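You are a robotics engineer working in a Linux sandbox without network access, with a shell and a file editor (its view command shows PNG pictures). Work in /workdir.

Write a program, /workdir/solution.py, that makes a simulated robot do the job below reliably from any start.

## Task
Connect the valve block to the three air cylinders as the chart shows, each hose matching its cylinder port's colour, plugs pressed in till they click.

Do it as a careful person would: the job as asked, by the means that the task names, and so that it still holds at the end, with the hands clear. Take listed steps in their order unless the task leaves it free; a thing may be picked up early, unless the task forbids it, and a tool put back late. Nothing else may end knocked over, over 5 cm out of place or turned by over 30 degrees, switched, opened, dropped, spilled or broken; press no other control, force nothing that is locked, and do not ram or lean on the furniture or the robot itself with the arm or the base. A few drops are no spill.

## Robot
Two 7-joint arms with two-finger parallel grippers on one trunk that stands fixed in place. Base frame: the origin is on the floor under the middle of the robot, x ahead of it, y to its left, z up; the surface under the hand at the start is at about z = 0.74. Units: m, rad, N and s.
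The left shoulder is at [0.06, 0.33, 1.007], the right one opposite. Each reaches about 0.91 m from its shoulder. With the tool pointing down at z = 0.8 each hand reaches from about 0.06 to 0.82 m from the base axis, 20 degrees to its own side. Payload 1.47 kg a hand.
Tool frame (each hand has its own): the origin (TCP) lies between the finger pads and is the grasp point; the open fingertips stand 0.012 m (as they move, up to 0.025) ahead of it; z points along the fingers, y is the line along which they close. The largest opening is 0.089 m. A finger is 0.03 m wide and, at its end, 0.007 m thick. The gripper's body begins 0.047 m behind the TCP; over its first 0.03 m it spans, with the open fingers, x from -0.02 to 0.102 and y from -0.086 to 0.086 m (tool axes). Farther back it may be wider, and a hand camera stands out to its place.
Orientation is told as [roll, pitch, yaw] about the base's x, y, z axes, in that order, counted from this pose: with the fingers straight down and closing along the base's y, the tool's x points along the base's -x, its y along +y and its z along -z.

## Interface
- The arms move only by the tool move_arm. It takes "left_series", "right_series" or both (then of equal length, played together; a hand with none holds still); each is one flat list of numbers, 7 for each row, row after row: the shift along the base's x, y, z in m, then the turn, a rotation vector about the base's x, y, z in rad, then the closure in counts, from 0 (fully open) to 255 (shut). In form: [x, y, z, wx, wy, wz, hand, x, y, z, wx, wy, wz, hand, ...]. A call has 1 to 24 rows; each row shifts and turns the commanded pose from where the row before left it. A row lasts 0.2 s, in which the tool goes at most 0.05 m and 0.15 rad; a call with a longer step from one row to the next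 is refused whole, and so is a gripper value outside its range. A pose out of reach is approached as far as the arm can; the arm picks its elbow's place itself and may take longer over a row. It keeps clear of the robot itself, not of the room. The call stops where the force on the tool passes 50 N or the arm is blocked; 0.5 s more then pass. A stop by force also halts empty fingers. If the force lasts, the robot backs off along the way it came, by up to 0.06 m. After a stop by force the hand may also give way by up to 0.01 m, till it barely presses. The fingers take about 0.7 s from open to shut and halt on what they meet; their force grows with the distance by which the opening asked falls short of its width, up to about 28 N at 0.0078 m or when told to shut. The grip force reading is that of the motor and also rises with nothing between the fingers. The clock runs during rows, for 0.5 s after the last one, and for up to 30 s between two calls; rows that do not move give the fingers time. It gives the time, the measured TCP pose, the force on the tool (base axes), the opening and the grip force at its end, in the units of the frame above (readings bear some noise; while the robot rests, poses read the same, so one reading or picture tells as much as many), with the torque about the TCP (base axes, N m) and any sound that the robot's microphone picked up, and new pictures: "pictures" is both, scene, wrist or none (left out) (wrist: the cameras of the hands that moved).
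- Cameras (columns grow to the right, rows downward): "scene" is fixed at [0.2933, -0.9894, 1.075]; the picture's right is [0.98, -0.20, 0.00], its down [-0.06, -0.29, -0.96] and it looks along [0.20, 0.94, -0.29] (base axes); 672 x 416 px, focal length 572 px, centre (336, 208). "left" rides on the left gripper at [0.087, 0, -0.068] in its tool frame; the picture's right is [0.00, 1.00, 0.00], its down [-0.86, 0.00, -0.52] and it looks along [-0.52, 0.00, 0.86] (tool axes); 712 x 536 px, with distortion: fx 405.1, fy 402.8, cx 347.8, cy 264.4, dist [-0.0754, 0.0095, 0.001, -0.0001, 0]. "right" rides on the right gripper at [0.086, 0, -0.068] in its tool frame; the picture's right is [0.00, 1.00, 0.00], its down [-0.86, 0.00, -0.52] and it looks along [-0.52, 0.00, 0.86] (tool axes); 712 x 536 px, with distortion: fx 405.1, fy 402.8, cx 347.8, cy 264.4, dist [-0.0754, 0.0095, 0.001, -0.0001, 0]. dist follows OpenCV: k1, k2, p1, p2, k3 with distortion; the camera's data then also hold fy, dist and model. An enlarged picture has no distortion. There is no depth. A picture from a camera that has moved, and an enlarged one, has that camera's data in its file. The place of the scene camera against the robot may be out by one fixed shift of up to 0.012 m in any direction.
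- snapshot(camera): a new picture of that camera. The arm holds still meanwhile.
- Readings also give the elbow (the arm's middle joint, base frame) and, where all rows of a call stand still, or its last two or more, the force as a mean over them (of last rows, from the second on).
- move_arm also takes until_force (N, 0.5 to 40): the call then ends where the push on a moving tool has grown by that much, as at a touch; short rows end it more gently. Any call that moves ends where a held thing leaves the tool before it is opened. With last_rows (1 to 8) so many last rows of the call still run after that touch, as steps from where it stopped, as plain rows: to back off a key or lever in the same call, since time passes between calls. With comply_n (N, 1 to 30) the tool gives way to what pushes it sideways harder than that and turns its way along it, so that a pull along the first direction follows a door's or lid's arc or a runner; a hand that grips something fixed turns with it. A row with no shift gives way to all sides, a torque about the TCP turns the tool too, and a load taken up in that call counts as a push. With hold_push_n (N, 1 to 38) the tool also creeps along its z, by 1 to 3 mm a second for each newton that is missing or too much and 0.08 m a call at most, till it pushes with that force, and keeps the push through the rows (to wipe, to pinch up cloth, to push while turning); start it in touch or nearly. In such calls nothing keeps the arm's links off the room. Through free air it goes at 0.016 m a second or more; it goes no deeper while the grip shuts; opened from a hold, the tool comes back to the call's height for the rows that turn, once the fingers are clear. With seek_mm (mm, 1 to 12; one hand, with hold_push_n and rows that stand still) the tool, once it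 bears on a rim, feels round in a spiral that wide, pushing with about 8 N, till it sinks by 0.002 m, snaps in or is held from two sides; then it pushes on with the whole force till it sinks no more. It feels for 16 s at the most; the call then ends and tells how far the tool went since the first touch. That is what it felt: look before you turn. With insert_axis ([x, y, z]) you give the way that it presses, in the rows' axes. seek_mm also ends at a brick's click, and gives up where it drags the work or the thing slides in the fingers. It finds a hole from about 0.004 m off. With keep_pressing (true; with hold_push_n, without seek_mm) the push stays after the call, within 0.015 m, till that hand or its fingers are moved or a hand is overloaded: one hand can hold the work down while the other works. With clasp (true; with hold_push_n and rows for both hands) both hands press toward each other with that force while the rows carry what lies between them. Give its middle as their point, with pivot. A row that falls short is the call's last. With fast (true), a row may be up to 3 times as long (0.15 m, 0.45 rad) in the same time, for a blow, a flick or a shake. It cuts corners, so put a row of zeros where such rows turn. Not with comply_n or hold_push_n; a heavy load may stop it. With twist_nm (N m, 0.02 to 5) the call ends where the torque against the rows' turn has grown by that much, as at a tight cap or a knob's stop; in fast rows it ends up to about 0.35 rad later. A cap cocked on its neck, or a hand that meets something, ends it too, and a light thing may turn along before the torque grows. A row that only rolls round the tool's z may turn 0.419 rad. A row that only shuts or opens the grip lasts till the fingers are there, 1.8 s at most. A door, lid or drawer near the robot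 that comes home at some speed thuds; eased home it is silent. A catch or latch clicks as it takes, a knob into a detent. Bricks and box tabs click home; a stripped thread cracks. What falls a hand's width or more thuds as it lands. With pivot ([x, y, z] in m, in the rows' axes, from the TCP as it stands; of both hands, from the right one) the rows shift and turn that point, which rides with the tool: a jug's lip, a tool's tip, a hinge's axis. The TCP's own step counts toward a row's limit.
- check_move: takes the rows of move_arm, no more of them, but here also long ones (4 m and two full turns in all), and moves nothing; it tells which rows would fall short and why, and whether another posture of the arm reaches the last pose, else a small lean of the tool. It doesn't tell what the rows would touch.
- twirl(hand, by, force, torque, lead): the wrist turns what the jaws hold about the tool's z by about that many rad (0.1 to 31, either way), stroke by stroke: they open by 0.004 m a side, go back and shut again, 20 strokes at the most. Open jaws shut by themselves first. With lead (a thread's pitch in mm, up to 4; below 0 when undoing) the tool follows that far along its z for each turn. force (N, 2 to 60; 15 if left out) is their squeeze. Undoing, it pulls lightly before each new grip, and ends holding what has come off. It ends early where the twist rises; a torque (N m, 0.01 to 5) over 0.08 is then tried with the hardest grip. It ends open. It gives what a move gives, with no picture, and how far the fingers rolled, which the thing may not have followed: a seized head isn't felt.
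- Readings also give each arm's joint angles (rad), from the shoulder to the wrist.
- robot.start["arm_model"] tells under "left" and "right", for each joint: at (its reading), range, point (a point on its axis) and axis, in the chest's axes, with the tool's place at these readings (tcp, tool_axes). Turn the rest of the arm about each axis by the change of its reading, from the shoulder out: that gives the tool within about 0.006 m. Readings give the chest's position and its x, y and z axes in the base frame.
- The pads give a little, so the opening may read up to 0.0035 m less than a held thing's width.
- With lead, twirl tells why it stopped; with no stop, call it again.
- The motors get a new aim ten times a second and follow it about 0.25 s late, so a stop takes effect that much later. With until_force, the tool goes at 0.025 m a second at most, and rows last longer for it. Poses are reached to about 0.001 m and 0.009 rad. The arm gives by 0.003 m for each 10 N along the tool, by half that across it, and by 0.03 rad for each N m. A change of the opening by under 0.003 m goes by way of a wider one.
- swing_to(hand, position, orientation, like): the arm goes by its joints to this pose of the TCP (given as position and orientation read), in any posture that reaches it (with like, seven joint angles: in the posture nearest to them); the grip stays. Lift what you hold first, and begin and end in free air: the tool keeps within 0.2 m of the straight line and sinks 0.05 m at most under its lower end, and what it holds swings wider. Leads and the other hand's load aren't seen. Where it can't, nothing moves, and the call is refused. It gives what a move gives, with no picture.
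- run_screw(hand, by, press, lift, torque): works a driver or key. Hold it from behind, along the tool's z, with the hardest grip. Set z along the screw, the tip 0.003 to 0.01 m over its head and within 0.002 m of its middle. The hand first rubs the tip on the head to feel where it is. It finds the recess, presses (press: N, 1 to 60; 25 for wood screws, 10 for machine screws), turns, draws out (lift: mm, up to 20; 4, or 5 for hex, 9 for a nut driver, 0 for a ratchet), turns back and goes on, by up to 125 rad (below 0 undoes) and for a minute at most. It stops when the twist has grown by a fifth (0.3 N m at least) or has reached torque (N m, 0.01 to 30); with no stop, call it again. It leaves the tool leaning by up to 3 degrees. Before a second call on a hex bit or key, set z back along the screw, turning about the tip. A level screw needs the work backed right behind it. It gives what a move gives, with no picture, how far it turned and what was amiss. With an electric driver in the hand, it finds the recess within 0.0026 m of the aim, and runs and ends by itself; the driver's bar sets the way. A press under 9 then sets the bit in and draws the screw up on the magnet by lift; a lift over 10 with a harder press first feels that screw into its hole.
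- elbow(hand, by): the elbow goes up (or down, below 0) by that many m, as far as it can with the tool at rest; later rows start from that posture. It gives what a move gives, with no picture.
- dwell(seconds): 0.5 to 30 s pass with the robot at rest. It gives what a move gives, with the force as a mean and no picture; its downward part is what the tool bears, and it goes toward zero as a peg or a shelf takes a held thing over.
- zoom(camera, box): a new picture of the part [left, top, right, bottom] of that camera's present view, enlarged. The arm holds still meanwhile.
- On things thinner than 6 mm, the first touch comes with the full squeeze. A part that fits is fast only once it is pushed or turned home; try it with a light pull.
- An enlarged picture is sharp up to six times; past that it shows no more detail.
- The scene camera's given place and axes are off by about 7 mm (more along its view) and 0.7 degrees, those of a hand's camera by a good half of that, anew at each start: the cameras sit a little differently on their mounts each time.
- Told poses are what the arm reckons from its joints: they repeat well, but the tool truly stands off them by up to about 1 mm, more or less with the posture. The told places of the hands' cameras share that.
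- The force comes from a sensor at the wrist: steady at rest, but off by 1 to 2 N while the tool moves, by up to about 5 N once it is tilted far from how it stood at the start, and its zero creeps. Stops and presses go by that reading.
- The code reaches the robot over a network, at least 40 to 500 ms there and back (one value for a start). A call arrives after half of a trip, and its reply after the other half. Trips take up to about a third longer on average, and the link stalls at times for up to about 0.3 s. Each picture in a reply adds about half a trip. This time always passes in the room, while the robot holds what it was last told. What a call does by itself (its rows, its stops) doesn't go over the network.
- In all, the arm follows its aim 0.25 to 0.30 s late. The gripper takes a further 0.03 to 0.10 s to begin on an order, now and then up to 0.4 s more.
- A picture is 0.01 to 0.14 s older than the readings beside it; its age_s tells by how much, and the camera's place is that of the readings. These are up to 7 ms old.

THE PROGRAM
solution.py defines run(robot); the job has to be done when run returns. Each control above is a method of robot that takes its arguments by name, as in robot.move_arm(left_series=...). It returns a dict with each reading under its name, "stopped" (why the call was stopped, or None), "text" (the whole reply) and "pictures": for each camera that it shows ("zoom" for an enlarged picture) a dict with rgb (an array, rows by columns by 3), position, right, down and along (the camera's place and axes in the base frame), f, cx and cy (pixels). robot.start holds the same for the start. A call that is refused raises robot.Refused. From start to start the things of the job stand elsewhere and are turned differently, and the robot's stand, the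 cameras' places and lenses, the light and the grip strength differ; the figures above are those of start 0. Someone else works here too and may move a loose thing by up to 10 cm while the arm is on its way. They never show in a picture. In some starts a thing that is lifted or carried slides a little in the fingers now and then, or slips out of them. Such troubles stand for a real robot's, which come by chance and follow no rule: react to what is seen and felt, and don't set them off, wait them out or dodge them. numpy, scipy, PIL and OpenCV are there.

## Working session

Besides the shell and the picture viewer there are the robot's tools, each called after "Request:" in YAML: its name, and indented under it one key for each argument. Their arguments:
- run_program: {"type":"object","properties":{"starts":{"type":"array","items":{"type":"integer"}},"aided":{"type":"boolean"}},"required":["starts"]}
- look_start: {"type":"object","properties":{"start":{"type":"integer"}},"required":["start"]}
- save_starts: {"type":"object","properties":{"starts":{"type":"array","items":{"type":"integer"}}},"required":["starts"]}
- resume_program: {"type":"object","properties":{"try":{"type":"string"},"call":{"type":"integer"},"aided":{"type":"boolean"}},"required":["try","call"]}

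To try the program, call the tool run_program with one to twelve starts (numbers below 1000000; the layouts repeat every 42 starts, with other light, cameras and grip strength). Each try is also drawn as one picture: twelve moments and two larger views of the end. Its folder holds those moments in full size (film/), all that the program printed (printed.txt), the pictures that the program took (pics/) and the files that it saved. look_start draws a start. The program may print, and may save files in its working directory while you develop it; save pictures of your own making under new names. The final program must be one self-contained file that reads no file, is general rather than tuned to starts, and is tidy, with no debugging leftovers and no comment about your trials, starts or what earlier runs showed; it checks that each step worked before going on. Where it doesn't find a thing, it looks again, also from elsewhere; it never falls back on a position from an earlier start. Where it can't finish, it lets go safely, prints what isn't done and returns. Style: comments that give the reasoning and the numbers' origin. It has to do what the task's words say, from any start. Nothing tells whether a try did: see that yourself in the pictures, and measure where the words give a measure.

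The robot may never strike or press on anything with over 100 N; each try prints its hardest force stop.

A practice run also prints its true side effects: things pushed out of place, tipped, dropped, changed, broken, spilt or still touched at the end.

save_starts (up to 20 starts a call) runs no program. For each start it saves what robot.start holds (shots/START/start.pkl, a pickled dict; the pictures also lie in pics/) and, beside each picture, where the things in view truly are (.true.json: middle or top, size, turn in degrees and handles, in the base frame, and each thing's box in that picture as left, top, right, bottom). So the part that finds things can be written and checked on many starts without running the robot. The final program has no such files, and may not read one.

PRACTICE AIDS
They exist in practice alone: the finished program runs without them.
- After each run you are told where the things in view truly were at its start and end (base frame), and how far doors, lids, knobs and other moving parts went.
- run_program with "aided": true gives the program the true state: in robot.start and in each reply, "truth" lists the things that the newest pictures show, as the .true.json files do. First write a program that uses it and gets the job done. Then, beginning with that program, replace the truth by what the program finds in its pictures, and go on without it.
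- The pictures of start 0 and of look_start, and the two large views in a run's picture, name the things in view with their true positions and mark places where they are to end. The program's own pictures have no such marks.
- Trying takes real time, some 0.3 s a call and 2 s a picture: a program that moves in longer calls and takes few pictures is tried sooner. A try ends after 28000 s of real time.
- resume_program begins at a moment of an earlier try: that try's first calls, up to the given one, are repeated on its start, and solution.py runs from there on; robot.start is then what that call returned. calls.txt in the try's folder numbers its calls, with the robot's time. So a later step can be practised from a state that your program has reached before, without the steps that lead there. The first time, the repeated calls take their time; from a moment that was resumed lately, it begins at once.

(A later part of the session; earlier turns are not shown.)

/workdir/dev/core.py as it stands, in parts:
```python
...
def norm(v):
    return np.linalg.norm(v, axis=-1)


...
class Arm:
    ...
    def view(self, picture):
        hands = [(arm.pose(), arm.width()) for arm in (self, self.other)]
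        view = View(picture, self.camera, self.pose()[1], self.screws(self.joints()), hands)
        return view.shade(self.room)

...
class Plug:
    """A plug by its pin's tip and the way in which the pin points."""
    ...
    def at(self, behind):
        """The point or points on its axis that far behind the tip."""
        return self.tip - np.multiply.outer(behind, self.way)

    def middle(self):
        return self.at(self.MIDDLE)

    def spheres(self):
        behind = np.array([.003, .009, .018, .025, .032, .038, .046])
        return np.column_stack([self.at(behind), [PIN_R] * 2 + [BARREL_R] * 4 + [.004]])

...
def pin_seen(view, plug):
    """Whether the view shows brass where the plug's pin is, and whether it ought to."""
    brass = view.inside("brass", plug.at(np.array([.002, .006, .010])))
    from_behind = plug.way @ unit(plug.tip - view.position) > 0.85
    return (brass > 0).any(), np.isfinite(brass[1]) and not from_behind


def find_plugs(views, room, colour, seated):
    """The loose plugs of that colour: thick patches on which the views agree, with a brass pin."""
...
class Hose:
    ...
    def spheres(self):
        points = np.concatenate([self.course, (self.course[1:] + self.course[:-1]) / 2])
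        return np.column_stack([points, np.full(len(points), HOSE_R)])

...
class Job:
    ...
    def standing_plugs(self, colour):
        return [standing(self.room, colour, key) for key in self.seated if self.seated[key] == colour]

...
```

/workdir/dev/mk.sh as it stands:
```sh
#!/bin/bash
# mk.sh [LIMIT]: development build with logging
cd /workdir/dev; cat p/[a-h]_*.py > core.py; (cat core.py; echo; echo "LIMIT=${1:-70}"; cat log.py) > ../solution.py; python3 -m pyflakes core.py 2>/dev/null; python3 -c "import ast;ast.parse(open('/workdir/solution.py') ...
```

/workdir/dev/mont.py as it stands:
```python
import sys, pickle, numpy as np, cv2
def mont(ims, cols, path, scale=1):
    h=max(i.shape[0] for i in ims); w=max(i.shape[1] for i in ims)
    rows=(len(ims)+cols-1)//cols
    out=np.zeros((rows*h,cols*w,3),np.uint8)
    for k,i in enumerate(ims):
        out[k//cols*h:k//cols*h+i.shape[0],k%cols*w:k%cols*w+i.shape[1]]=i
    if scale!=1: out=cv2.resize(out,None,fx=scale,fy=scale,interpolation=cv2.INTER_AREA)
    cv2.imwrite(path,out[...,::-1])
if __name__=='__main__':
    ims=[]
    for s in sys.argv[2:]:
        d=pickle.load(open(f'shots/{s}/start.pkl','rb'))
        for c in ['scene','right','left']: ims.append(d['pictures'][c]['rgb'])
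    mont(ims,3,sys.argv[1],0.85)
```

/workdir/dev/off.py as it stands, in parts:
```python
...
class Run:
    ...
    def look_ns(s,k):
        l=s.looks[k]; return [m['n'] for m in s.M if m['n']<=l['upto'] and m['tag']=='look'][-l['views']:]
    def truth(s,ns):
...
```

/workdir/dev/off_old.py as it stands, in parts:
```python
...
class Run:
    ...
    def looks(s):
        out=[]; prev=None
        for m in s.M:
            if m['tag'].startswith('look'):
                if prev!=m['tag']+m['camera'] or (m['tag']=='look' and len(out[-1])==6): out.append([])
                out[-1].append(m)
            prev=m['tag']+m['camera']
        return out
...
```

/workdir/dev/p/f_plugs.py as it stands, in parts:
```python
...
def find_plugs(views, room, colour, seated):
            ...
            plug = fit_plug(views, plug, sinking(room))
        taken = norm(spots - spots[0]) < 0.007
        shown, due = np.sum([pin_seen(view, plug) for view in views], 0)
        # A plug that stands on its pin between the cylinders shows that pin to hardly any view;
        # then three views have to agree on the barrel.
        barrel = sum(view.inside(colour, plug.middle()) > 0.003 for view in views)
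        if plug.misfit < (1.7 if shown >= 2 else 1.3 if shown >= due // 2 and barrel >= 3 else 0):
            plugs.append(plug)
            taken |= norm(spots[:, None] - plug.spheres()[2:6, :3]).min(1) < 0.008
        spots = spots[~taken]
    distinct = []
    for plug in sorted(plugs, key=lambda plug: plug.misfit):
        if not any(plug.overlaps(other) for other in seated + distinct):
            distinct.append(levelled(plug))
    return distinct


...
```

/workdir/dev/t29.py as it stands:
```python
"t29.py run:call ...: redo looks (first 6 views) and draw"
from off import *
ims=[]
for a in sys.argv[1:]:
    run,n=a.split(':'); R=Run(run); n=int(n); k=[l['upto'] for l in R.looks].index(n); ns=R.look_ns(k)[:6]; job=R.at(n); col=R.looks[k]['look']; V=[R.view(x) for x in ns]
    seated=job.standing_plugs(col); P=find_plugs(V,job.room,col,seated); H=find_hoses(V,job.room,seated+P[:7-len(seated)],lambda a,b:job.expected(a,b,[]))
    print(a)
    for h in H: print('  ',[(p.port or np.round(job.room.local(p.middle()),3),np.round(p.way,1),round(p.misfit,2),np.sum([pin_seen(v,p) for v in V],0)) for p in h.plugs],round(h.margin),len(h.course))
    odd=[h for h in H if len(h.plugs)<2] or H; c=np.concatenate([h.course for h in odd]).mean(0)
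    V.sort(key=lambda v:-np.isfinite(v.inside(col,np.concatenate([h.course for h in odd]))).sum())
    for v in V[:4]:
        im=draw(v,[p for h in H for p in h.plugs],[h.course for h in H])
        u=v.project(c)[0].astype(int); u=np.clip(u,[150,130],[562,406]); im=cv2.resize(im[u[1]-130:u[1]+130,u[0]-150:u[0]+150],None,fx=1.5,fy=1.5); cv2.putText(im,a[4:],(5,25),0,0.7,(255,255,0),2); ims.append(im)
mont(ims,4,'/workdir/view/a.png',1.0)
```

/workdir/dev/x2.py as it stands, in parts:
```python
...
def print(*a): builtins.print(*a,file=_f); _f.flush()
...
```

View /workdir/view/a.png

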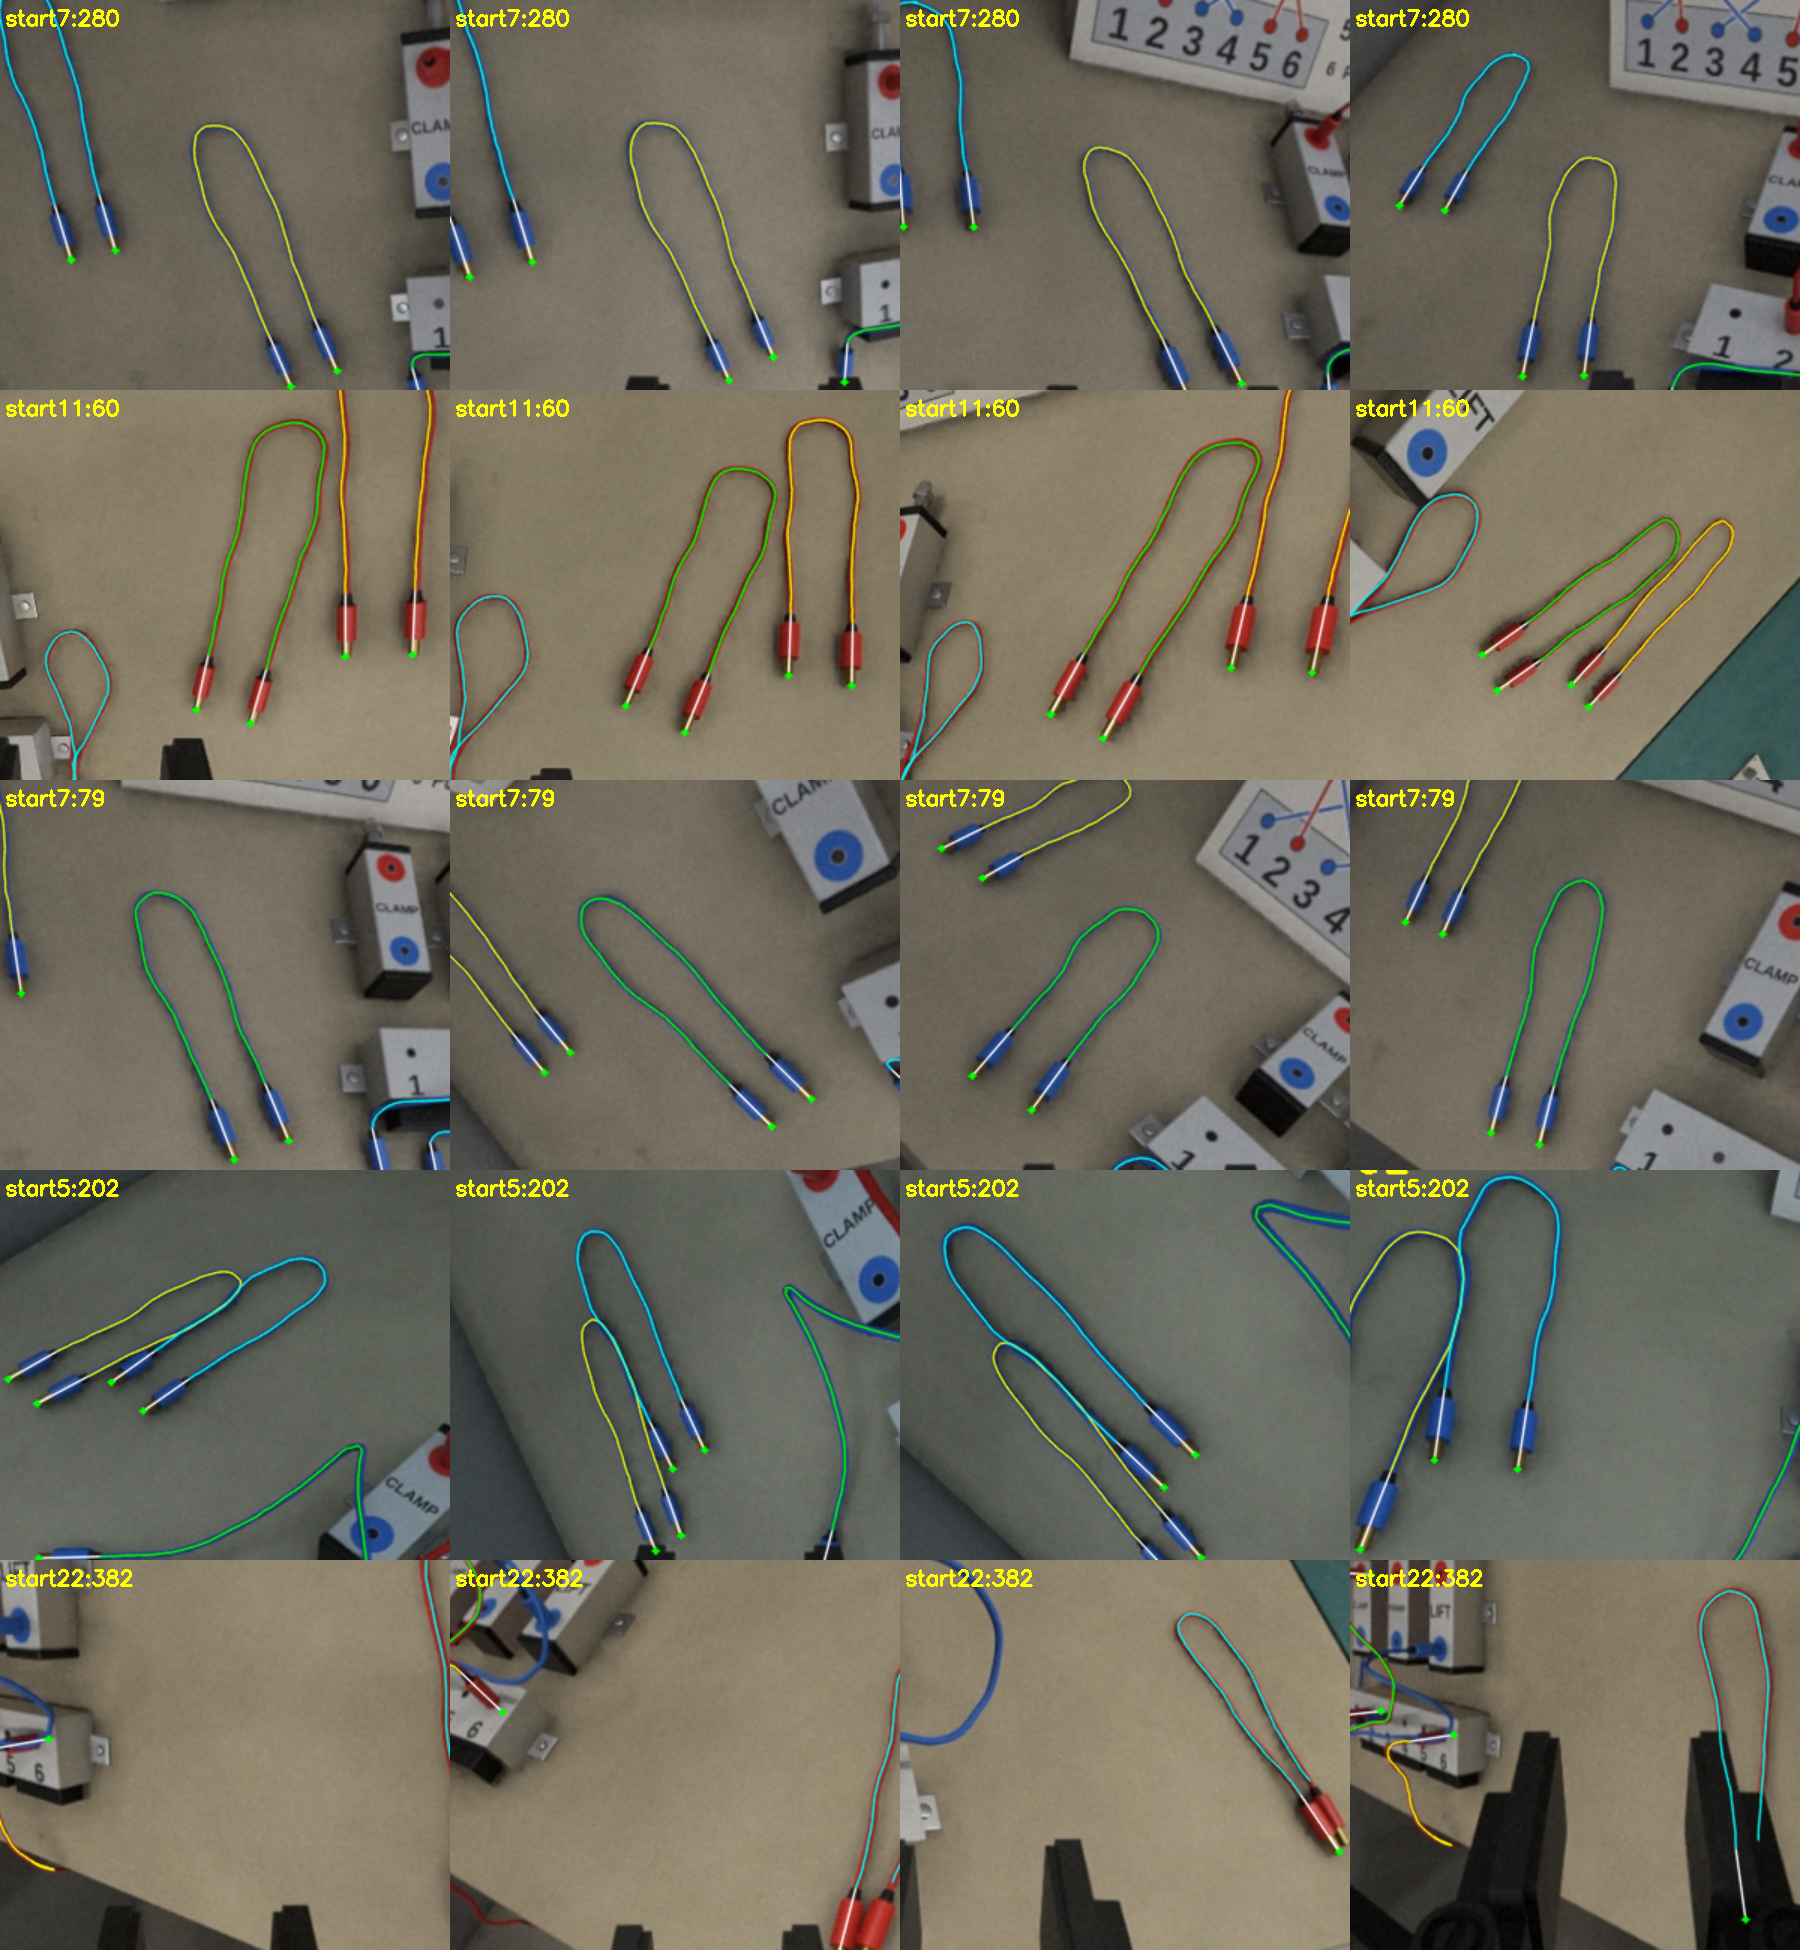

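```bash
cd /workdir/dev; export OMP_NUM_THREADS=1; cat > t30.py <<'E'
from off import *
import core
def ov(s,o):
    mine,its=s.spheres(),o.spheres(); d=(mine[:,3:]+its[:,3]-norm(mine[:,None,:3]-its[:,:3])).max()
    if d>0: print('   overlap %.1f'%(d*1e3),'misfit %.2f %.2f'%(s.misfit,o.misfit),o.port,'mid %.1f pin %.1f'%(norm(s.middle()-o.middle())*1e3,norm(s.at(.007)-o.at(.007))*1e3),np.sum([pin_seen(v,s) for v in V],0),'true' if min([norm(s.at(.021)-t.at(.021)) for t in T]+[9])<0.005 else 'PHANTOM')
    return d>0.003
Plug.overlaps=ov
for run in sys.argv[1:]:
    R=Run(run); print(run)
    for k,l in enumerate(R.looks[:16]):
        ns=R.look_ns(k)[:6]; job=R.at(l['upto']); col=l['look']; V=[R.view(n) for n in ns]; T=[t for t in R.truth(R.look_ns(k)) if t.colour==col]
        find_plugs(V,job.room,col,job.standing_plugs(col))
E
(python3 t30.py 022_start22 022_start5 022_start7 022_start24 > /tmp/a1.txt &  python3 t30.py 022_start11 022_start34 022_start13 022_start31 > /tmp/a2.txt; wait); cat /tmp/a1.txt /tmp/a2.txt
```

```text
022_start22
   overlap 14.0 misfit 0.65 0.65 None mid 0.0 pin 0.3 [6 6] true
   overlap 13.8 misfit 0.65 0.65 None mid 0.2 pin 0.3 [6 6] true
   overlap 13.9 misfit 0.67 0.66 None mid 0.4 pin 1.2 [6 6] true
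   overlap 13.8 misfit 0.68 0.68 None mid 0.3 pin 1.1 [6 6] true
   overlap 13.9 misfit 0.69 0.66 None mid 0.3 pin 1.0 [6 6] true
   overlap 13.8 misfit 0.71 0.71 None mid 0.2 pin 0.3 [5 5] PHANTOM
   overlap 13.8 misfit 0.71 0.68 None mid 0.2 pin 0.3 [6 6] true
   overlap 13.8 misfit 0.71 0.68 None mid 0.3 pin 0.3 [6 6] true
   overlap 13.7 misfit 0.73 0.68 None mid 0.3 pin 0.6 [6 6] true
   overlap 13.5 misfit 0.74 0.73 None mid 0.5 pin 0.5 [5 5] PHANTOM
   overlap 13.6 misfit 0.79 0.79 None mid 0.4 pin 0.4 [6 6] true
   overlap 13.5 misfit 0.80 0.79 None mid 0.5 pin 0.6 [5 5] true
   overlap 13.6 misfit 0.80 0.79 None mid 0.5 pin 0.4 [5 5] true
   overlap 13.8 misfit 0.82 0.82 None mid 0.4 pin 0.3 [5 5] true
   overlap 13.7 misfit 0.82 0.82 None mid 0.5 pin 0.3 [5 5] true
   overlap 13.9 misfit 0.86 0.85 None mid 0.5 pin 0.4 [5 5] true
   overlap 13.9 misfit 0.86 0.85 None mid 0.4 pin 0.4 [5 5] true
   overlap 13.7 misfit 0.86 0.85 None mid 0.6 pin 0.7 [5 5] true
   overlap 13.5 misfit 0.86 0.86 None mid 0.5 pin 1.1 [5 5] true
   overlap 13.9 misfit 0.87 0.86 None mid 0.1 pin 0.2 [5 5] true
   overlap 14.0 misfit 0.87 0.86 None mid 0.0 pin 0.1 [5 5] true
   overlap 4.7 misfit 1.39 0.79 None mid 16.9 pin 1.8 [5 5] PHANTOM
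   overlap 13.9 misfit 0.81 0.81 None mid 0.1 pin 0.1 [6 6] true
   overlap 11.2 misfit 1.28 0.00 ('red', 0) mid 8.5 pin 21.6 [0 0] PHANTOM
   overlap 13.9 misfit 0.76 0.75 None mid 0.1 pin 0.2 [5 6] true
   overlap 13.9 misfit 0.84 0.84 None mid 0.1 pin 0.2 [4 5] PHANTOM
   overlap 11.7 misfit 0.96 0.84 None mid 5.2 pin 1.1 [4 5] PHANTOM
   overlap 13.2 misfit 1.07 0.00 ('red', 0) mid 8.6 pin 24.0 [0 0] PHANTOM
   overlap 9.6 misfit 1.04 1.00 None mid 6.9 pin 2.7 [3 5] PHANTOM
   overlap 10.4 misfit 1.12 0.00 ('red', 0) mid 10.4 pin 25.9 [0 0] PHANTOM
   overlap 6.8 misfit 1.16 1.00 None mid 11.9 pin 3.1 [4 5] PHANTOM
   overlap 13.9 misfit 0.96 0.95 None mid 0.5 pin 0.6 [6 6] PHANTOM
   overlap 9.5 misfit 1.11 0.95 None mid 8.3 pin 2.0 [6 6] PHANTOM
   overlap 13.9 misfit 0.94 0.93 None mid 0.1 pin 0.2 [6 6] PHANTOM
   overlap 13.9 misfit 0.95 0.93 None mid 0.1 pin 0.3 [6 6] PHANTOM
   overlap 13.9 misfit 0.95 0.93 None mid 0.2 pin 0.3 [6 6] PHANTOM
   overlap 13.6 misfit 0.95 0.93 None mid 0.5 pin 0.5 [6 6] PHANTOM
   overlap 13.9 misfit 0.95 0.93 None mid 0.1 pin 0.1 [6 6] PHANTOM
   overlap 13.9 misfit 0.95 0.93 None mid 0.2 pin 0.0 [6 6] PHANTOM
   overlap 13.9 misfit 0.95 0.93 None mid 0.1 pin 0.1 [6 6] PHANTOM
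   overlap 13.9 misfit 1.06 1.05 None mid 0.8 pin 0.8 [5 6] PHANTOM
   overlap 11.5 misfit 1.19 0.00 ('red', 0) mid 10.7 pin 20.6 [0 0] PHANTOM
   overlap 12.7 misfit 1.24 0.00 ('red', 0) mid 12.9 pin 25.3 [0 1] PHANTOM
   overlap 11.7 misfit 1.25 0.00 ('red', 0) mid 13.1 pin 26.5 [0 1] PHANTOM
   overlap 13.8 misfit 0.92 0.92 None mid 0.7 pin 0.5 [5 5] PHANTOM
   overlap 13.7 misfit 0.92 0.92 None mid 0.7 pin 0.4 [4 5] PHANTOM
   overlap 13.7 misfit 0.93 0.92 None mid 0.8 pin 0.4 [5 5] PHANTOM
   overlap 13.2 misfit 0.93 0.92 None mid 1.1 pin 0.5 [4 5] PHANTOM
   overlap 10.5 misfit 1.20 0.00 ('red', 0) mid 15.5 pin 24.6 [0 0] PHANTOM
   overlap 10.6 misfit 1.20 0.00 ('red', 0) mid 15.2 pin 24.1 [0 0] PHANTOM
   overlap 13.6 misfit 1.04 1.04 None mid 0.4 pin 1.1 [5 5] PHANTOM
   overlap 4.3 misfit 1.18 1.04 None mid 12.4 pin 7.2 [2 5] PHANTOM
   overlap 13.9 misfit 0.94 0.93 None mid 0.1 pin 0.1 [5 6] PHANTOM
   overlap 14.0 misfit 0.94 0.93 None mid 0.0 pin 0.1 [5 6] PHANTOM
   overlap 13.8 misfit 0.94 0.93 None mid 0.4 pin 0.3 [4 5] PHANTOM
   overlap 3.5 misfit 1.06 0.93 None mid 13.5 pin 7.5 [2 5] PHANTOM
   overlap 13.7 misfit 0.90 0.90 None mid 0.6 pin 0.2 [6 6] PHANTOM
   overlap 13.9 misfit 0.91 0.90 None mid 0.1 pin 0.2 [5 6] PHANTOM
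   overlap 13.7 misfit 0.91 0.90 None mid 0.3 pin 0.3 [5 6] PHANTOM
   overlap 14.0 misfit 0.87 0.87 None mid 0.1 pin 0.2 [4 5] PHANTOM
022_start5
   overlap 13.9 misfit 0.60 0.59 None mid 0.1 pin 0.3 [5 5] true
   overlap 14.0 misfit 0.60 0.59 None mid 0.0 pin 0.3 [5 5] true
   overlap 13.9 misfit 0.73 0.72 None mid 0.4 pin 0.3 [6 6] true
   overlap 13.9 misfit 0.73 0.72 None mid 0.4 pin 0.4 [6 6] true
   overlap 13.9 misfit 0.80 0.79 None mid 0.2 pin 0.5 [5 5] true
   overlap 13.9 misfit 0.81 0.79 None mid 0.1 pin 0.5 [5 5] true
   overlap 13.9 misfit 0.55 0.55 None mid 0.4 pin 0.4 [6 6] true
   overlap 13.9 misfit 0.55 0.55 None mid 0.4 pin 0.4 [6 6] true
   overlap 13.9 misfit 0.64 0.64 None mid 0.2 pin 0.1 [4 4] true
   overlap 13.9 misfit 0.65 0.64 None mid 0.1 pin 0.1 [4 4] true
   overlap 13.9 misfit 0.65 0.64 None mid 0.3 pin 0.2 [4 4] true
   overlap 13.8 misfit 0.72 0.72 None mid 0.5 pin 0.1 [6 6] true
   overlap 13.8 misfit 0.72 0.72 None mid 0.3 pin 0.1 [6 6] true
   overlap 13.8 misfit 0.76 0.75 None mid 0.3 pin 0.2 [4 4] true
   overlap 6.3 misfit 1.56 0.64 None mid 18.9 pin 6.0 [3 4] PHANTOM
   overlap 14.0 misfit 0.69 0.68 None mid 0.1 pin 0.2 [4 4] true
   overlap 14.0 misfit 0.64 0.63 None mid 0.1 pin 0.3 [5 5] true
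   overlap 13.9 misfit 0.64 0.63 None mid 0.1 pin 0.1 [5 5] true
   overlap 13.7 misfit 0.68 0.68 None mid 0.8 pin 0.3 [6 6] true
   overlap 13.9 misfit 0.68 0.68 None mid 0.5 pin 0.5 [6 6] true
   overlap 13.8 misfit 0.68 0.68 None mid 0.8 pin 0.7 [6 6] true
   overlap 14.0 misfit 0.71 0.69 None mid 0.0 pin 0.3 [5 5] true
   overlap 13.9 misfit 0.71 0.69 None mid 0.3 pin 0.5 [5 5] true
   overlap 13.7 misfit 0.72 0.69 None mid 0.5 pin 0.4 [5 5] true
   overlap 13.8 misfit 0.72 0.69 None mid 0.2 pin 0.5 [5 5] true
   overlap 13.8 misfit 0.72 0.69 None mid 0.4 pin 0.3 [5 5] true
   overlap 14.0 misfit 0.88 0.87 None mid 0.1 pin 0.6 [6 6] true
   overlap 13.9 misfit 0.63 0.63 None mid 0.3 pin 0.6 [6 6] true
   overlap 13.8 misfit 0.63 0.63 None mid 0.3 pin 0.6 [6 6] true
   overlap 13.9 misfit 0.64 0.63 None mid 0.2 pin 0.6 [6 6] true
   overlap 13.9 misfit 0.64 0.63 None mid 0.3 pin 0.6 [6 6] true
   overlap 13.9 misfit 0.65 0.65 None mid 0.5 pin 0.4 [4 4] true
   overlap 13.9 misfit 0.66 0.65 None mid 0.6 pin 0.5 [4 4] true
   overlap 13.9 misfit 0.67 0.65 None mid 0.6 pin 0.5 [4 4] true
   overlap 14.0 misfit 0.67 0.66 None mid 0.6 pin 0.6 [4 4] true
   overlap 14.0 misfit 0.67 0.66 None mid 0.5 pin 0.5 [4 4] true
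   overlap 13.8 misfit 0.67 0.66 None mid 0.5 pin 0.4 [4 4] true
   overlap 13.8 misfit 0.67 0.66 None mid 0.5 pin 0.5 [4 4] true
   overlap 13.8 misfit 0.87 0.87 None mid 0.4 pin 0.2 [4 4] true
   overlap 14.0 misfit 0.87 0.87 None mid 0.1 pin 0.1 [4 4] true
   overlap 13.8 misfit 0.88 0.87 None mid 0.4 pin 0.1 [4 4] true
   overlap 10.7 misfit 0.99 0.87 None mid 5.4 pin 1.2 [4 4] true
   overlap 11.2 misfit 1.01 0.87 None mid 4.6 pin 1.1 [4 4] true
   overlap 13.8 misfit 0.53 0.53 None mid 0.2 pin 0.1 [6 6] true
   overlap 13.9 misfit 0.54 0.53 None mid 0.2 pin 0.1 [6 6] true
   overlap 13.7 misfit 0.57 0.55 None mid 0.3 pin 0.5 [5 5] PHANTOM
   overlap 13.7 misfit 0.58 0.55 None mid 0.3 pin 0.3 [5 5] PHANTOM
   overlap 13.9 misfit 0.64 0.64 None mid 0.2 pin 0.4 [5 5] PHANTOM
   overlap 13.9 misfit 0.64 0.64 None mid 0.1 pin 0.4 [5 5] PHANTOM
   overlap 13.8 misfit 0.65 0.64 None mid 0.2 pin 0.3 [5 5] PHANTOM
   overlap 13.7 misfit 0.70 0.70 None mid 0.2 pin 0.3 [6 6] true
   overlap 13.8 misfit 0.70 0.70 None mid 0.2 pin 0.2 [6 6] true
022_start7
   overlap 11.6 misfit 1.12 1.04 None mid 4.2 pin 0.9 [6 6] true
   overlap 13.9 misfit 0.59 0.59 None mid 0.1 pin 0.6 [6 6] true
   overlap 13.9 misfit 0.60 0.59 None mid 0.2 pin 0.5 [6 6] true
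   overlap 13.9 misfit 0.61 0.61 None mid 0.1 pin 0.4 [6 6] true
   overlap 13.9 misfit 0.62 0.61 None mid 0.1 pin 0.3 [6 6] true
   overlap 13.9 misfit 0.62 0.61 None mid 0.1 pin 0.4 [6 6] true
   overlap 13.8 misfit 0.63 0.62 None mid 0.7 pin 0.7 [6 6] true
   overlap 13.9 misfit 0.64 0.62 None mid 0.8 pin 0.9 [6 6] true
   overlap 13.9 misfit 0.64 0.64 None mid 0.1 pin 0.1 [4 4] PHANTOM
   overlap 13.8 misfit 0.64 0.64 None mid 0.2 pin 0.2 [4 4] PHANTOM
   overlap 14.0 misfit 0.64 0.64 None mid 0.0 pin 0.0 [4 4] PHANTOM
   overlap 14.0 misfit 0.64 0.64 None mid 0.1 pin 0.4 [6 5] PHANTOM
   overlap 14.0 misfit 0.65 0.64 None mid 0.1 pin 0.4 [6 5] PHANTOM
   overlap 13.8 misfit 0.65 0.64 None mid 0.2 pin 0.4 [6 5] PHANTOM
   overlap 14.0 misfit 0.66 0.64 None mid 0.1 pin 0.4 [6 5] PHANTOM
   overlap 13.9 misfit 0.66 0.64 None mid 0.2 pin 0.4 [6 5] PHANTOM
   overlap 12.5 misfit 0.98 0.64 None mid 2.3 pin 1.0 [6 5] PHANTOM
   overlap 12.2 misfit 1.01 0.61 None mid 3.8 pin 2.0 [6 6] true
   overlap 6.0 misfit 1.40 0.64 None mid 20.8 pin 5.4 [5 1] PHANTOM
   overlap 14.0 misfit 0.61 0.61 None mid 0.1 pin 0.1 [5 3] true
   overlap 14.0 misfit 0.64 0.64 None mid 0.0 pin 0.1 [6 6] true
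   overlap 14.0 misfit 0.65 0.64 None mid 0.1 pin 0.1 [6 6] true
   overlap 13.8 misfit 0.67 0.67 None mid 0.2 pin 0.1 [6 6] true
   overlap 13.9 misfit 0.67 0.67 None mid 0.1 pin 0.1 [6 6] true
   overlap 13.9 misfit 0.71 0.71 None mid 0.1 pin 0.2 [6 6] true
   overlap 13.4 misfit 0.73 0.71 None mid 0.6 pin 0.7 [6 6] true
   overlap 13.9 misfit 0.75 0.74 None mid 0.2 pin 0.1 [6 6] true
   overlap 13.9 misfit 0.75 0.74 None mid 0.2 pin 0.1 [6 6] true
   overlap 14.0 misfit 0.75 0.74 None mid 0.1 pin 0.1 [6 6] true
   overlap 14.0 misfit 0.75 0.74 None mid 0.2 pin 0.2 [6 6] true
   overlap 13.8 misfit 0.77 0.77 None mid 0.2 pin 0.3 [5 5] true
   overlap 13.7 misfit 0.77 0.77 None mid 0.3 pin 0.3 [5 5] true
   overlap 13.5 misfit 0.77 0.77 None mid 0.6 pin 0.5 [5 5] true
   overlap 13.9 misfit 0.77 0.77 None mid 0.1 pin 0.1 [5 5] true
   overlap 14.0 misfit 0.78 0.78 None mid 0.1 pin 0.1 [5 5] true
   overlap 13.9 misfit 0.62 0.62 None mid 0.1 pin 0.3 [6 6] true
   overlap 13.9 misfit 0.62 0.62 None mid 0.2 pin 0.4 [6 6] true
   overlap 13.8 misfit 0.64 0.63 None mid 0.2 pin 0.3 [6 6] true
   overlap 13.8 misfit 0.64 0.63 None mid 0.2 pin 0.4 [6 6] true
   overlap 14.0 misfit 0.64 0.63 None mid 0.0 pin 0.1 [6 6] true
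   overlap 13.9 misfit 0.65 0.65 None mid 0.2 pin 0.1 [6 6] true
   overlap 13.9 misfit 0.65 0.65 None mid 0.1 pin 0.1 [6 6] true
   overlap 13.8 misfit 0.67 0.67 None mid 0.3 pin 0.3 [5 5] true
   overlap 13.8 misfit 0.68 0.67 None mid 0.5 pin 0.3 [5 5] true
   overlap 13.8 misfit 0.61 0.61 None mid 0.3 pin 0.2 [5 5] true
   overlap 13.8 misfit 0.69 0.69 None mid 0.3 pin 0.4 [6 6] true
   overlap 14.0 misfit 0.70 0.70 None mid 0.0 pin 0.1 [6 6] true
022_start24
   overlap 13.5 misfit 0.82 0.82 None mid 0.5 pin 0.7 [4 4] true
   overlap 13.9 misfit 0.85 0.85 None mid 0.1 pin 0.1 [6 6] true
   overlap 13.9 misfit 0.85 0.85 None mid 0.3 pin 0.4 [5 5] true
   overlap 13.7 misfit 0.85 0.85 None mid 0.7 pin 0.7 [5 6] true
   overlap 13.5 misfit 0.86 0.85 None mid 0.7 pin 0.9 [5 6] true
   overlap 13.3 misfit 0.86 0.85 None mid 0.9 pin 0.8 [5 5] true
   overlap 13.8 misfit 0.89 0.88 None mid 0.2 pin 0.1 [4 5] true
   overlap 13.5 misfit 0.89 0.88 None mid 0.6 pin 0.6 [5 5] true
   overlap 13.2 misfit 0.89 0.88 None mid 0.8 pin 0.7 [5 5] true
   overlap 13.8 misfit 0.94 0.93 None mid 0.3 pin 0.3 [4 6] true
   overlap 13.8 misfit 0.91 0.90 None mid 0.2 pin 1.2 [5 5] true
   overlap 13.7 misfit 0.91 0.90 None mid 0.4 pin 1.1 [5 5] true
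   overlap 13.8 misfit 0.92 0.91 None mid 0.2 pin 0.4 [3 5] true
   overlap 13.2 misfit 0.94 0.93 None mid 1.0 pin 0.6 [5 5] true
   overlap 13.2 misfit 0.94 0.93 None mid 1.0 pin 0.7 [5 5] true
   overlap 13.2 misfit 1.00 0.99 None mid 1.3 pin 0.2 [4 5] true
   overlap 13.5 misfit 1.00 1.00 None mid 1.2 pin 0.5 [5 5] true
   overlap 12.7 misfit 1.24 1.23 None mid 1.4 pin 1.1 [3 5] true
   overlap 12.7 misfit 1.24 1.23 None mid 1.5 pin 1.1 [3 5] true
   overlap 14.0 misfit 0.84 0.84 None mid 0.0 pin 0.1 [5 5] true
   overlap 14.0 misfit 0.85 0.84 None mid 0.0 pin 0.1 [5 5] true
   overlap 13.9 misfit 0.85 0.84 None mid 0.1 pin 0.1 [5 5] true
   overlap 14.0 misfit 0.86 0.84 None mid 0.1 pin 0.1 [5 5] true
   overlap 13.5 misfit 0.89 0.88 None mid 0.6 pin 0.6 [6 6] true
   overlap 13.6 misfit 0.90 0.88 None mid 0.7 pin 0.8 [6 6] true
   overlap 13.7 misfit 0.91 0.91 None mid 0.4 pin 0.3 [6 6] true
   overlap 13.9 misfit 0.91 0.91 None mid 0.3 pin 0.2 [6 6] true
   overlap 13.9 misfit 1.43 1.42 None mid 0.2 pin 0.5 [4 6] true
022_start11
   overlap 13.9 misfit 0.62 0.62 None mid 0.2 pin 0.3 [6 6] true
   overlap 13.6 misfit 0.63 0.62 None mid 0.4 pin 0.8 [6 6] true
   overlap 13.9 misfit 0.67 0.67 None mid 0.1 pin 0.2 [5 5] true
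   overlap 13.9 misfit 0.68 0.67 None mid 0.1 pin 0.1 [5 5] true
   overlap 13.9 misfit 0.68 0.67 None mid 0.2 pin 0.1 [5 5] true
   overlap 13.9 misfit 0.68 0.67 None mid 0.2 pin 0.1 [5 5] true
   overlap 13.9 misfit 0.69 0.68 None mid 0.4 pin 0.2 [5 5] true
   overlap 13.8 misfit 0.69 0.68 None mid 0.4 pin 0.4 [5 5] true
   overlap 13.7 misfit 0.69 0.67 None mid 0.3 pin 0.3 [5 5] true
   overlap 6.4 misfit 1.48 0.67 None mid 21.6 pin 5.9 [4 5] PHANTOM
   overlap 6.5 misfit 1.49 0.67 None mid 21.6 pin 5.4 [4 5] PHANTOM
   overlap 6.6 misfit 1.49 0.67 None mid 21.6 pin 5.7 [4 5] PHANTOM
   overlap 13.8 misfit 0.64 0.64 None mid 0.4 pin 1.1 [6 6] PHANTOM
   overlap 13.8 misfit 0.67 0.64 None mid 0.3 pin 0.8 [6 6] PHANTOM
   overlap 13.3 misfit 0.71 0.70 None mid 0.7 pin 0.8 [5 5] PHANTOM
   overlap 13.5 misfit 0.73 0.70 None mid 0.5 pin 0.6 [5 5] PHANTOM
   overlap 13.4 misfit 0.74 0.70 None mid 0.6 pin 0.7 [5 5] PHANTOM
   overlap 13.9 misfit 0.62 0.62 None mid 0.2 pin 0.6 [4 5] true
   overlap 14.0 misfit 0.63 0.62 None mid 0.2 pin 0.6 [4 5] true
   overlap 13.9 misfit 0.65 0.64 None mid 0.1 pin 0.2 [4 6] PHANTOM
   overlap 13.9 misfit 0.66 0.64 None mid 0.1 pin 0.2 [4 6] PHANTOM
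   overlap 13.9 misfit 0.66 0.64 None mid 0.1 pin 0.2 [4 6] PHANTOM
   overlap 13.9 misfit 0.73 0.72 None mid 0.1 pin 0.2 [4 4] true
   overlap 13.6 misfit 0.83 0.83 None mid 0.5 pin 0.6 [5 5] true
   overlap 13.9 misfit 0.83 0.83 None mid 0.2 pin 0.4 [5 5] true
   overlap 13.7 misfit 0.84 0.83 None mid 0.4 pin 0.6 [5 5] true
   overlap 14.0 misfit 0.62 0.62 None mid 0.1 pin 0.0 [4 5] true
   overlap 13.9 misfit 0.63 0.62 None mid 0.2 pin 0.0 [4 5] true
   overlap 14.0 misfit 0.64 0.62 None mid 0.1 pin 0.1 [5 5] true
   overlap 13.8 misfit 0.77 0.76 None mid 0.2 pin 0.1 [3 5] true
   overlap 13.7 misfit 0.77 0.76 None mid 0.3 pin 0.6 [5 5] true
   overlap 13.6 misfit 0.77 0.76 None mid 0.4 pin 0.8 [5 5] true
   overlap 11.8 misfit 1.25 0.00 ('valve', 1) mid 8.2 pin 19.7 [0 0] PHANTOM
   overlap 13.9 misfit 0.70 0.69 None mid 0.2 pin 0.1 [6 6] true
   overlap 13.9 misfit 0.82 0.81 None mid 0.3 pin 0.6 [5 5] true
   overlap 13.8 misfit 0.82 0.80 None mid 0.5 pin 0.8 [6 6] true
   overlap 13.8 misfit 0.86 0.80 None mid 0.3 pin 0.2 [6 6] true
   overlap 13.9 misfit 0.92 0.91 None mid 0.1 pin 0.2 [5 6] true
   overlap 13.9 misfit 0.93 0.91 None mid 0.1 pin 0.1 [5 6] true
   overlap 14.0 misfit 0.62 0.61 None mid 0.1 pin 0.3 [5 6] PHANTOM
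   overlap 13.8 misfit 0.63 0.61 None mid 0.2 pin 0.4 [5 6] PHANTOM
   overlap 13.9 misfit 0.63 0.63 None mid 0.3 pin 0.9 [4 5] PHANTOM
   overlap 13.9 misfit 0.64 0.63 None mid 0.3 pin 0.8 [4 5] PHANTOM
   overlap 13.8 misfit 0.64 0.63 None mid 0.2 pin 0.9 [4 5] PHANTOM
   overlap 14.0 misfit 0.74 0.74 None mid 0.1 pin 0.0 [5 6] true
   overlap 13.9 misfit 0.74 0.74 None mid 0.2 pin 0.1 [5 6] true
   overlap 13.5 misfit 0.82 0.80 None mid 0.6 pin 0.6 [4 5] true
022_start34
   overlap 13.9 misfit 0.66 0.65 None mid 0.1 pin 0.1 [5 5] true
   overlap 13.4 misfit 0.67 0.65 None mid 0.7 pin 0.6 [5 5] true
   overlap 14.0 misfit 0.74 0.74 None mid 0.1 pin 0.7 [6 6] true
   overlap 13.9 misfit 0.75 0.74 None mid 0.1 pin 0.5 [6 6] true
   overlap 13.8 misfit 0.76 0.74 None mid 0.2 pin 0.3 [6 6] true
   overlap 13.7 misfit 0.77 0.74 None mid 0.3 pin 0.3 [6 6] true
   overlap 14.0 misfit 0.79 0.79 None mid 0.1 pin 0.4 [6 6] true
   overlap 13.9 misfit 0.79 0.79 None mid 0.1 pin 0.3 [6 6] true
   overlap 13.9 misfit 0.81 0.79 None mid 0.1 pin 0.1 [6 6] true
   overlap 13.5 misfit 0.82 0.74 None mid 1.1 pin 0.9 [6 6] true
   overlap 13.9 misfit 0.82 0.82 None mid 0.2 pin 0.2 [5 5] true
   overlap 4.1 misfit 1.53 0.79 None mid 19.6 pin 1.8 [6 6] PHANTOM
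   overlap 13.9 misfit 0.84 0.84 None mid 0.2 pin 0.1 [6 6] true
   overlap 13.9 misfit 0.84 0.84 None mid 0.2 pin 0.1 [6 6] true
   overlap 13.9 misfit 0.85 0.84 None mid 0.2 pin 0.1 [6 6] true
   overlap 13.9 misfit 0.85 0.84 None mid 0.2 pin 0.1 [6 6] true
   overlap 13.6 misfit 0.71 0.71 None mid 0.4 pin 0.7 [6 6] true
   overlap 4.6 misfit 1.52 0.67 None mid 21.0 pin 2.7 [6 4] PHANTOM
   overlap 13.9 misfit 0.65 0.64 None mid 0.1 pin 0.5 [5 5] true
   overlap 13.9 misfit 0.65 0.64 None mid 0.1 pin 0.5 [5 5] true
   overlap 13.9 misfit 0.65 0.64 None mid 0.2 pin 0.8 [5 5] true
   overlap 13.9 misfit 0.65 0.64 None mid 0.2 pin 0.6 [5 5] true
   overlap 13.8 misfit 0.73 0.72 None mid 0.4 pin 0.5 [6 6] true
   overlap 13.7 misfit 0.73 0.72 None mid 1.1 pin 1.1 [5 6] true
   overlap 13.6 misfit 0.73 0.72 None mid 0.5 pin 0.4 [6 6] true
022_start13
022_start31
```

```bash
cd /workdir/dev; export OMP_NUM_THREADS=1; sed -i 's/plug.spheres()\[2:6, :3\]).min(1) < 0.008/plug.spheres()[2:6, :3]).min(1) < 0.011/' p/f_plugs.py; ./mk.sh 80; sed -i 's/odd=\[h for h in H if len(h.plugs)<2\] or H;/odd=[h for h in H if len(h.plugs)<2 or len(h.course)<66] or H;/' t29.py; python3 t29.py 022_start7:280 | cut -c1-200
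```

```text
1881 core.py
022_start7:280
   [(('valve', 2), array([-0., -0., -1.]), 0.0, array([0, 0])), (array([-0.079,  0.133,  0.752]), array([-0.9, -0.1, -0.3]), np.float64(0.78), array([5, 5]))] 10 42
   [(array([-0.035,  0.214,  0.747]), array([-1. , -0.3, -0. ]), np.float64(0.63), array([6, 5])), (array([-0.048,  0.259,  0.747]), array([-1. , -0.3, -0. ]), np.float64(0.65), array([6, 6]))] 34 68
   [(array([0.081, 0.451, 0.747]), array([-1. , -0.1, -0. ]), np.float64(0.64), array([5, 5])), (array([0.087, 0.404, 0.747]), array([-1. , -0.1, -0. ]), np.float64(0.68), array([5, 5]))] 36 68
```

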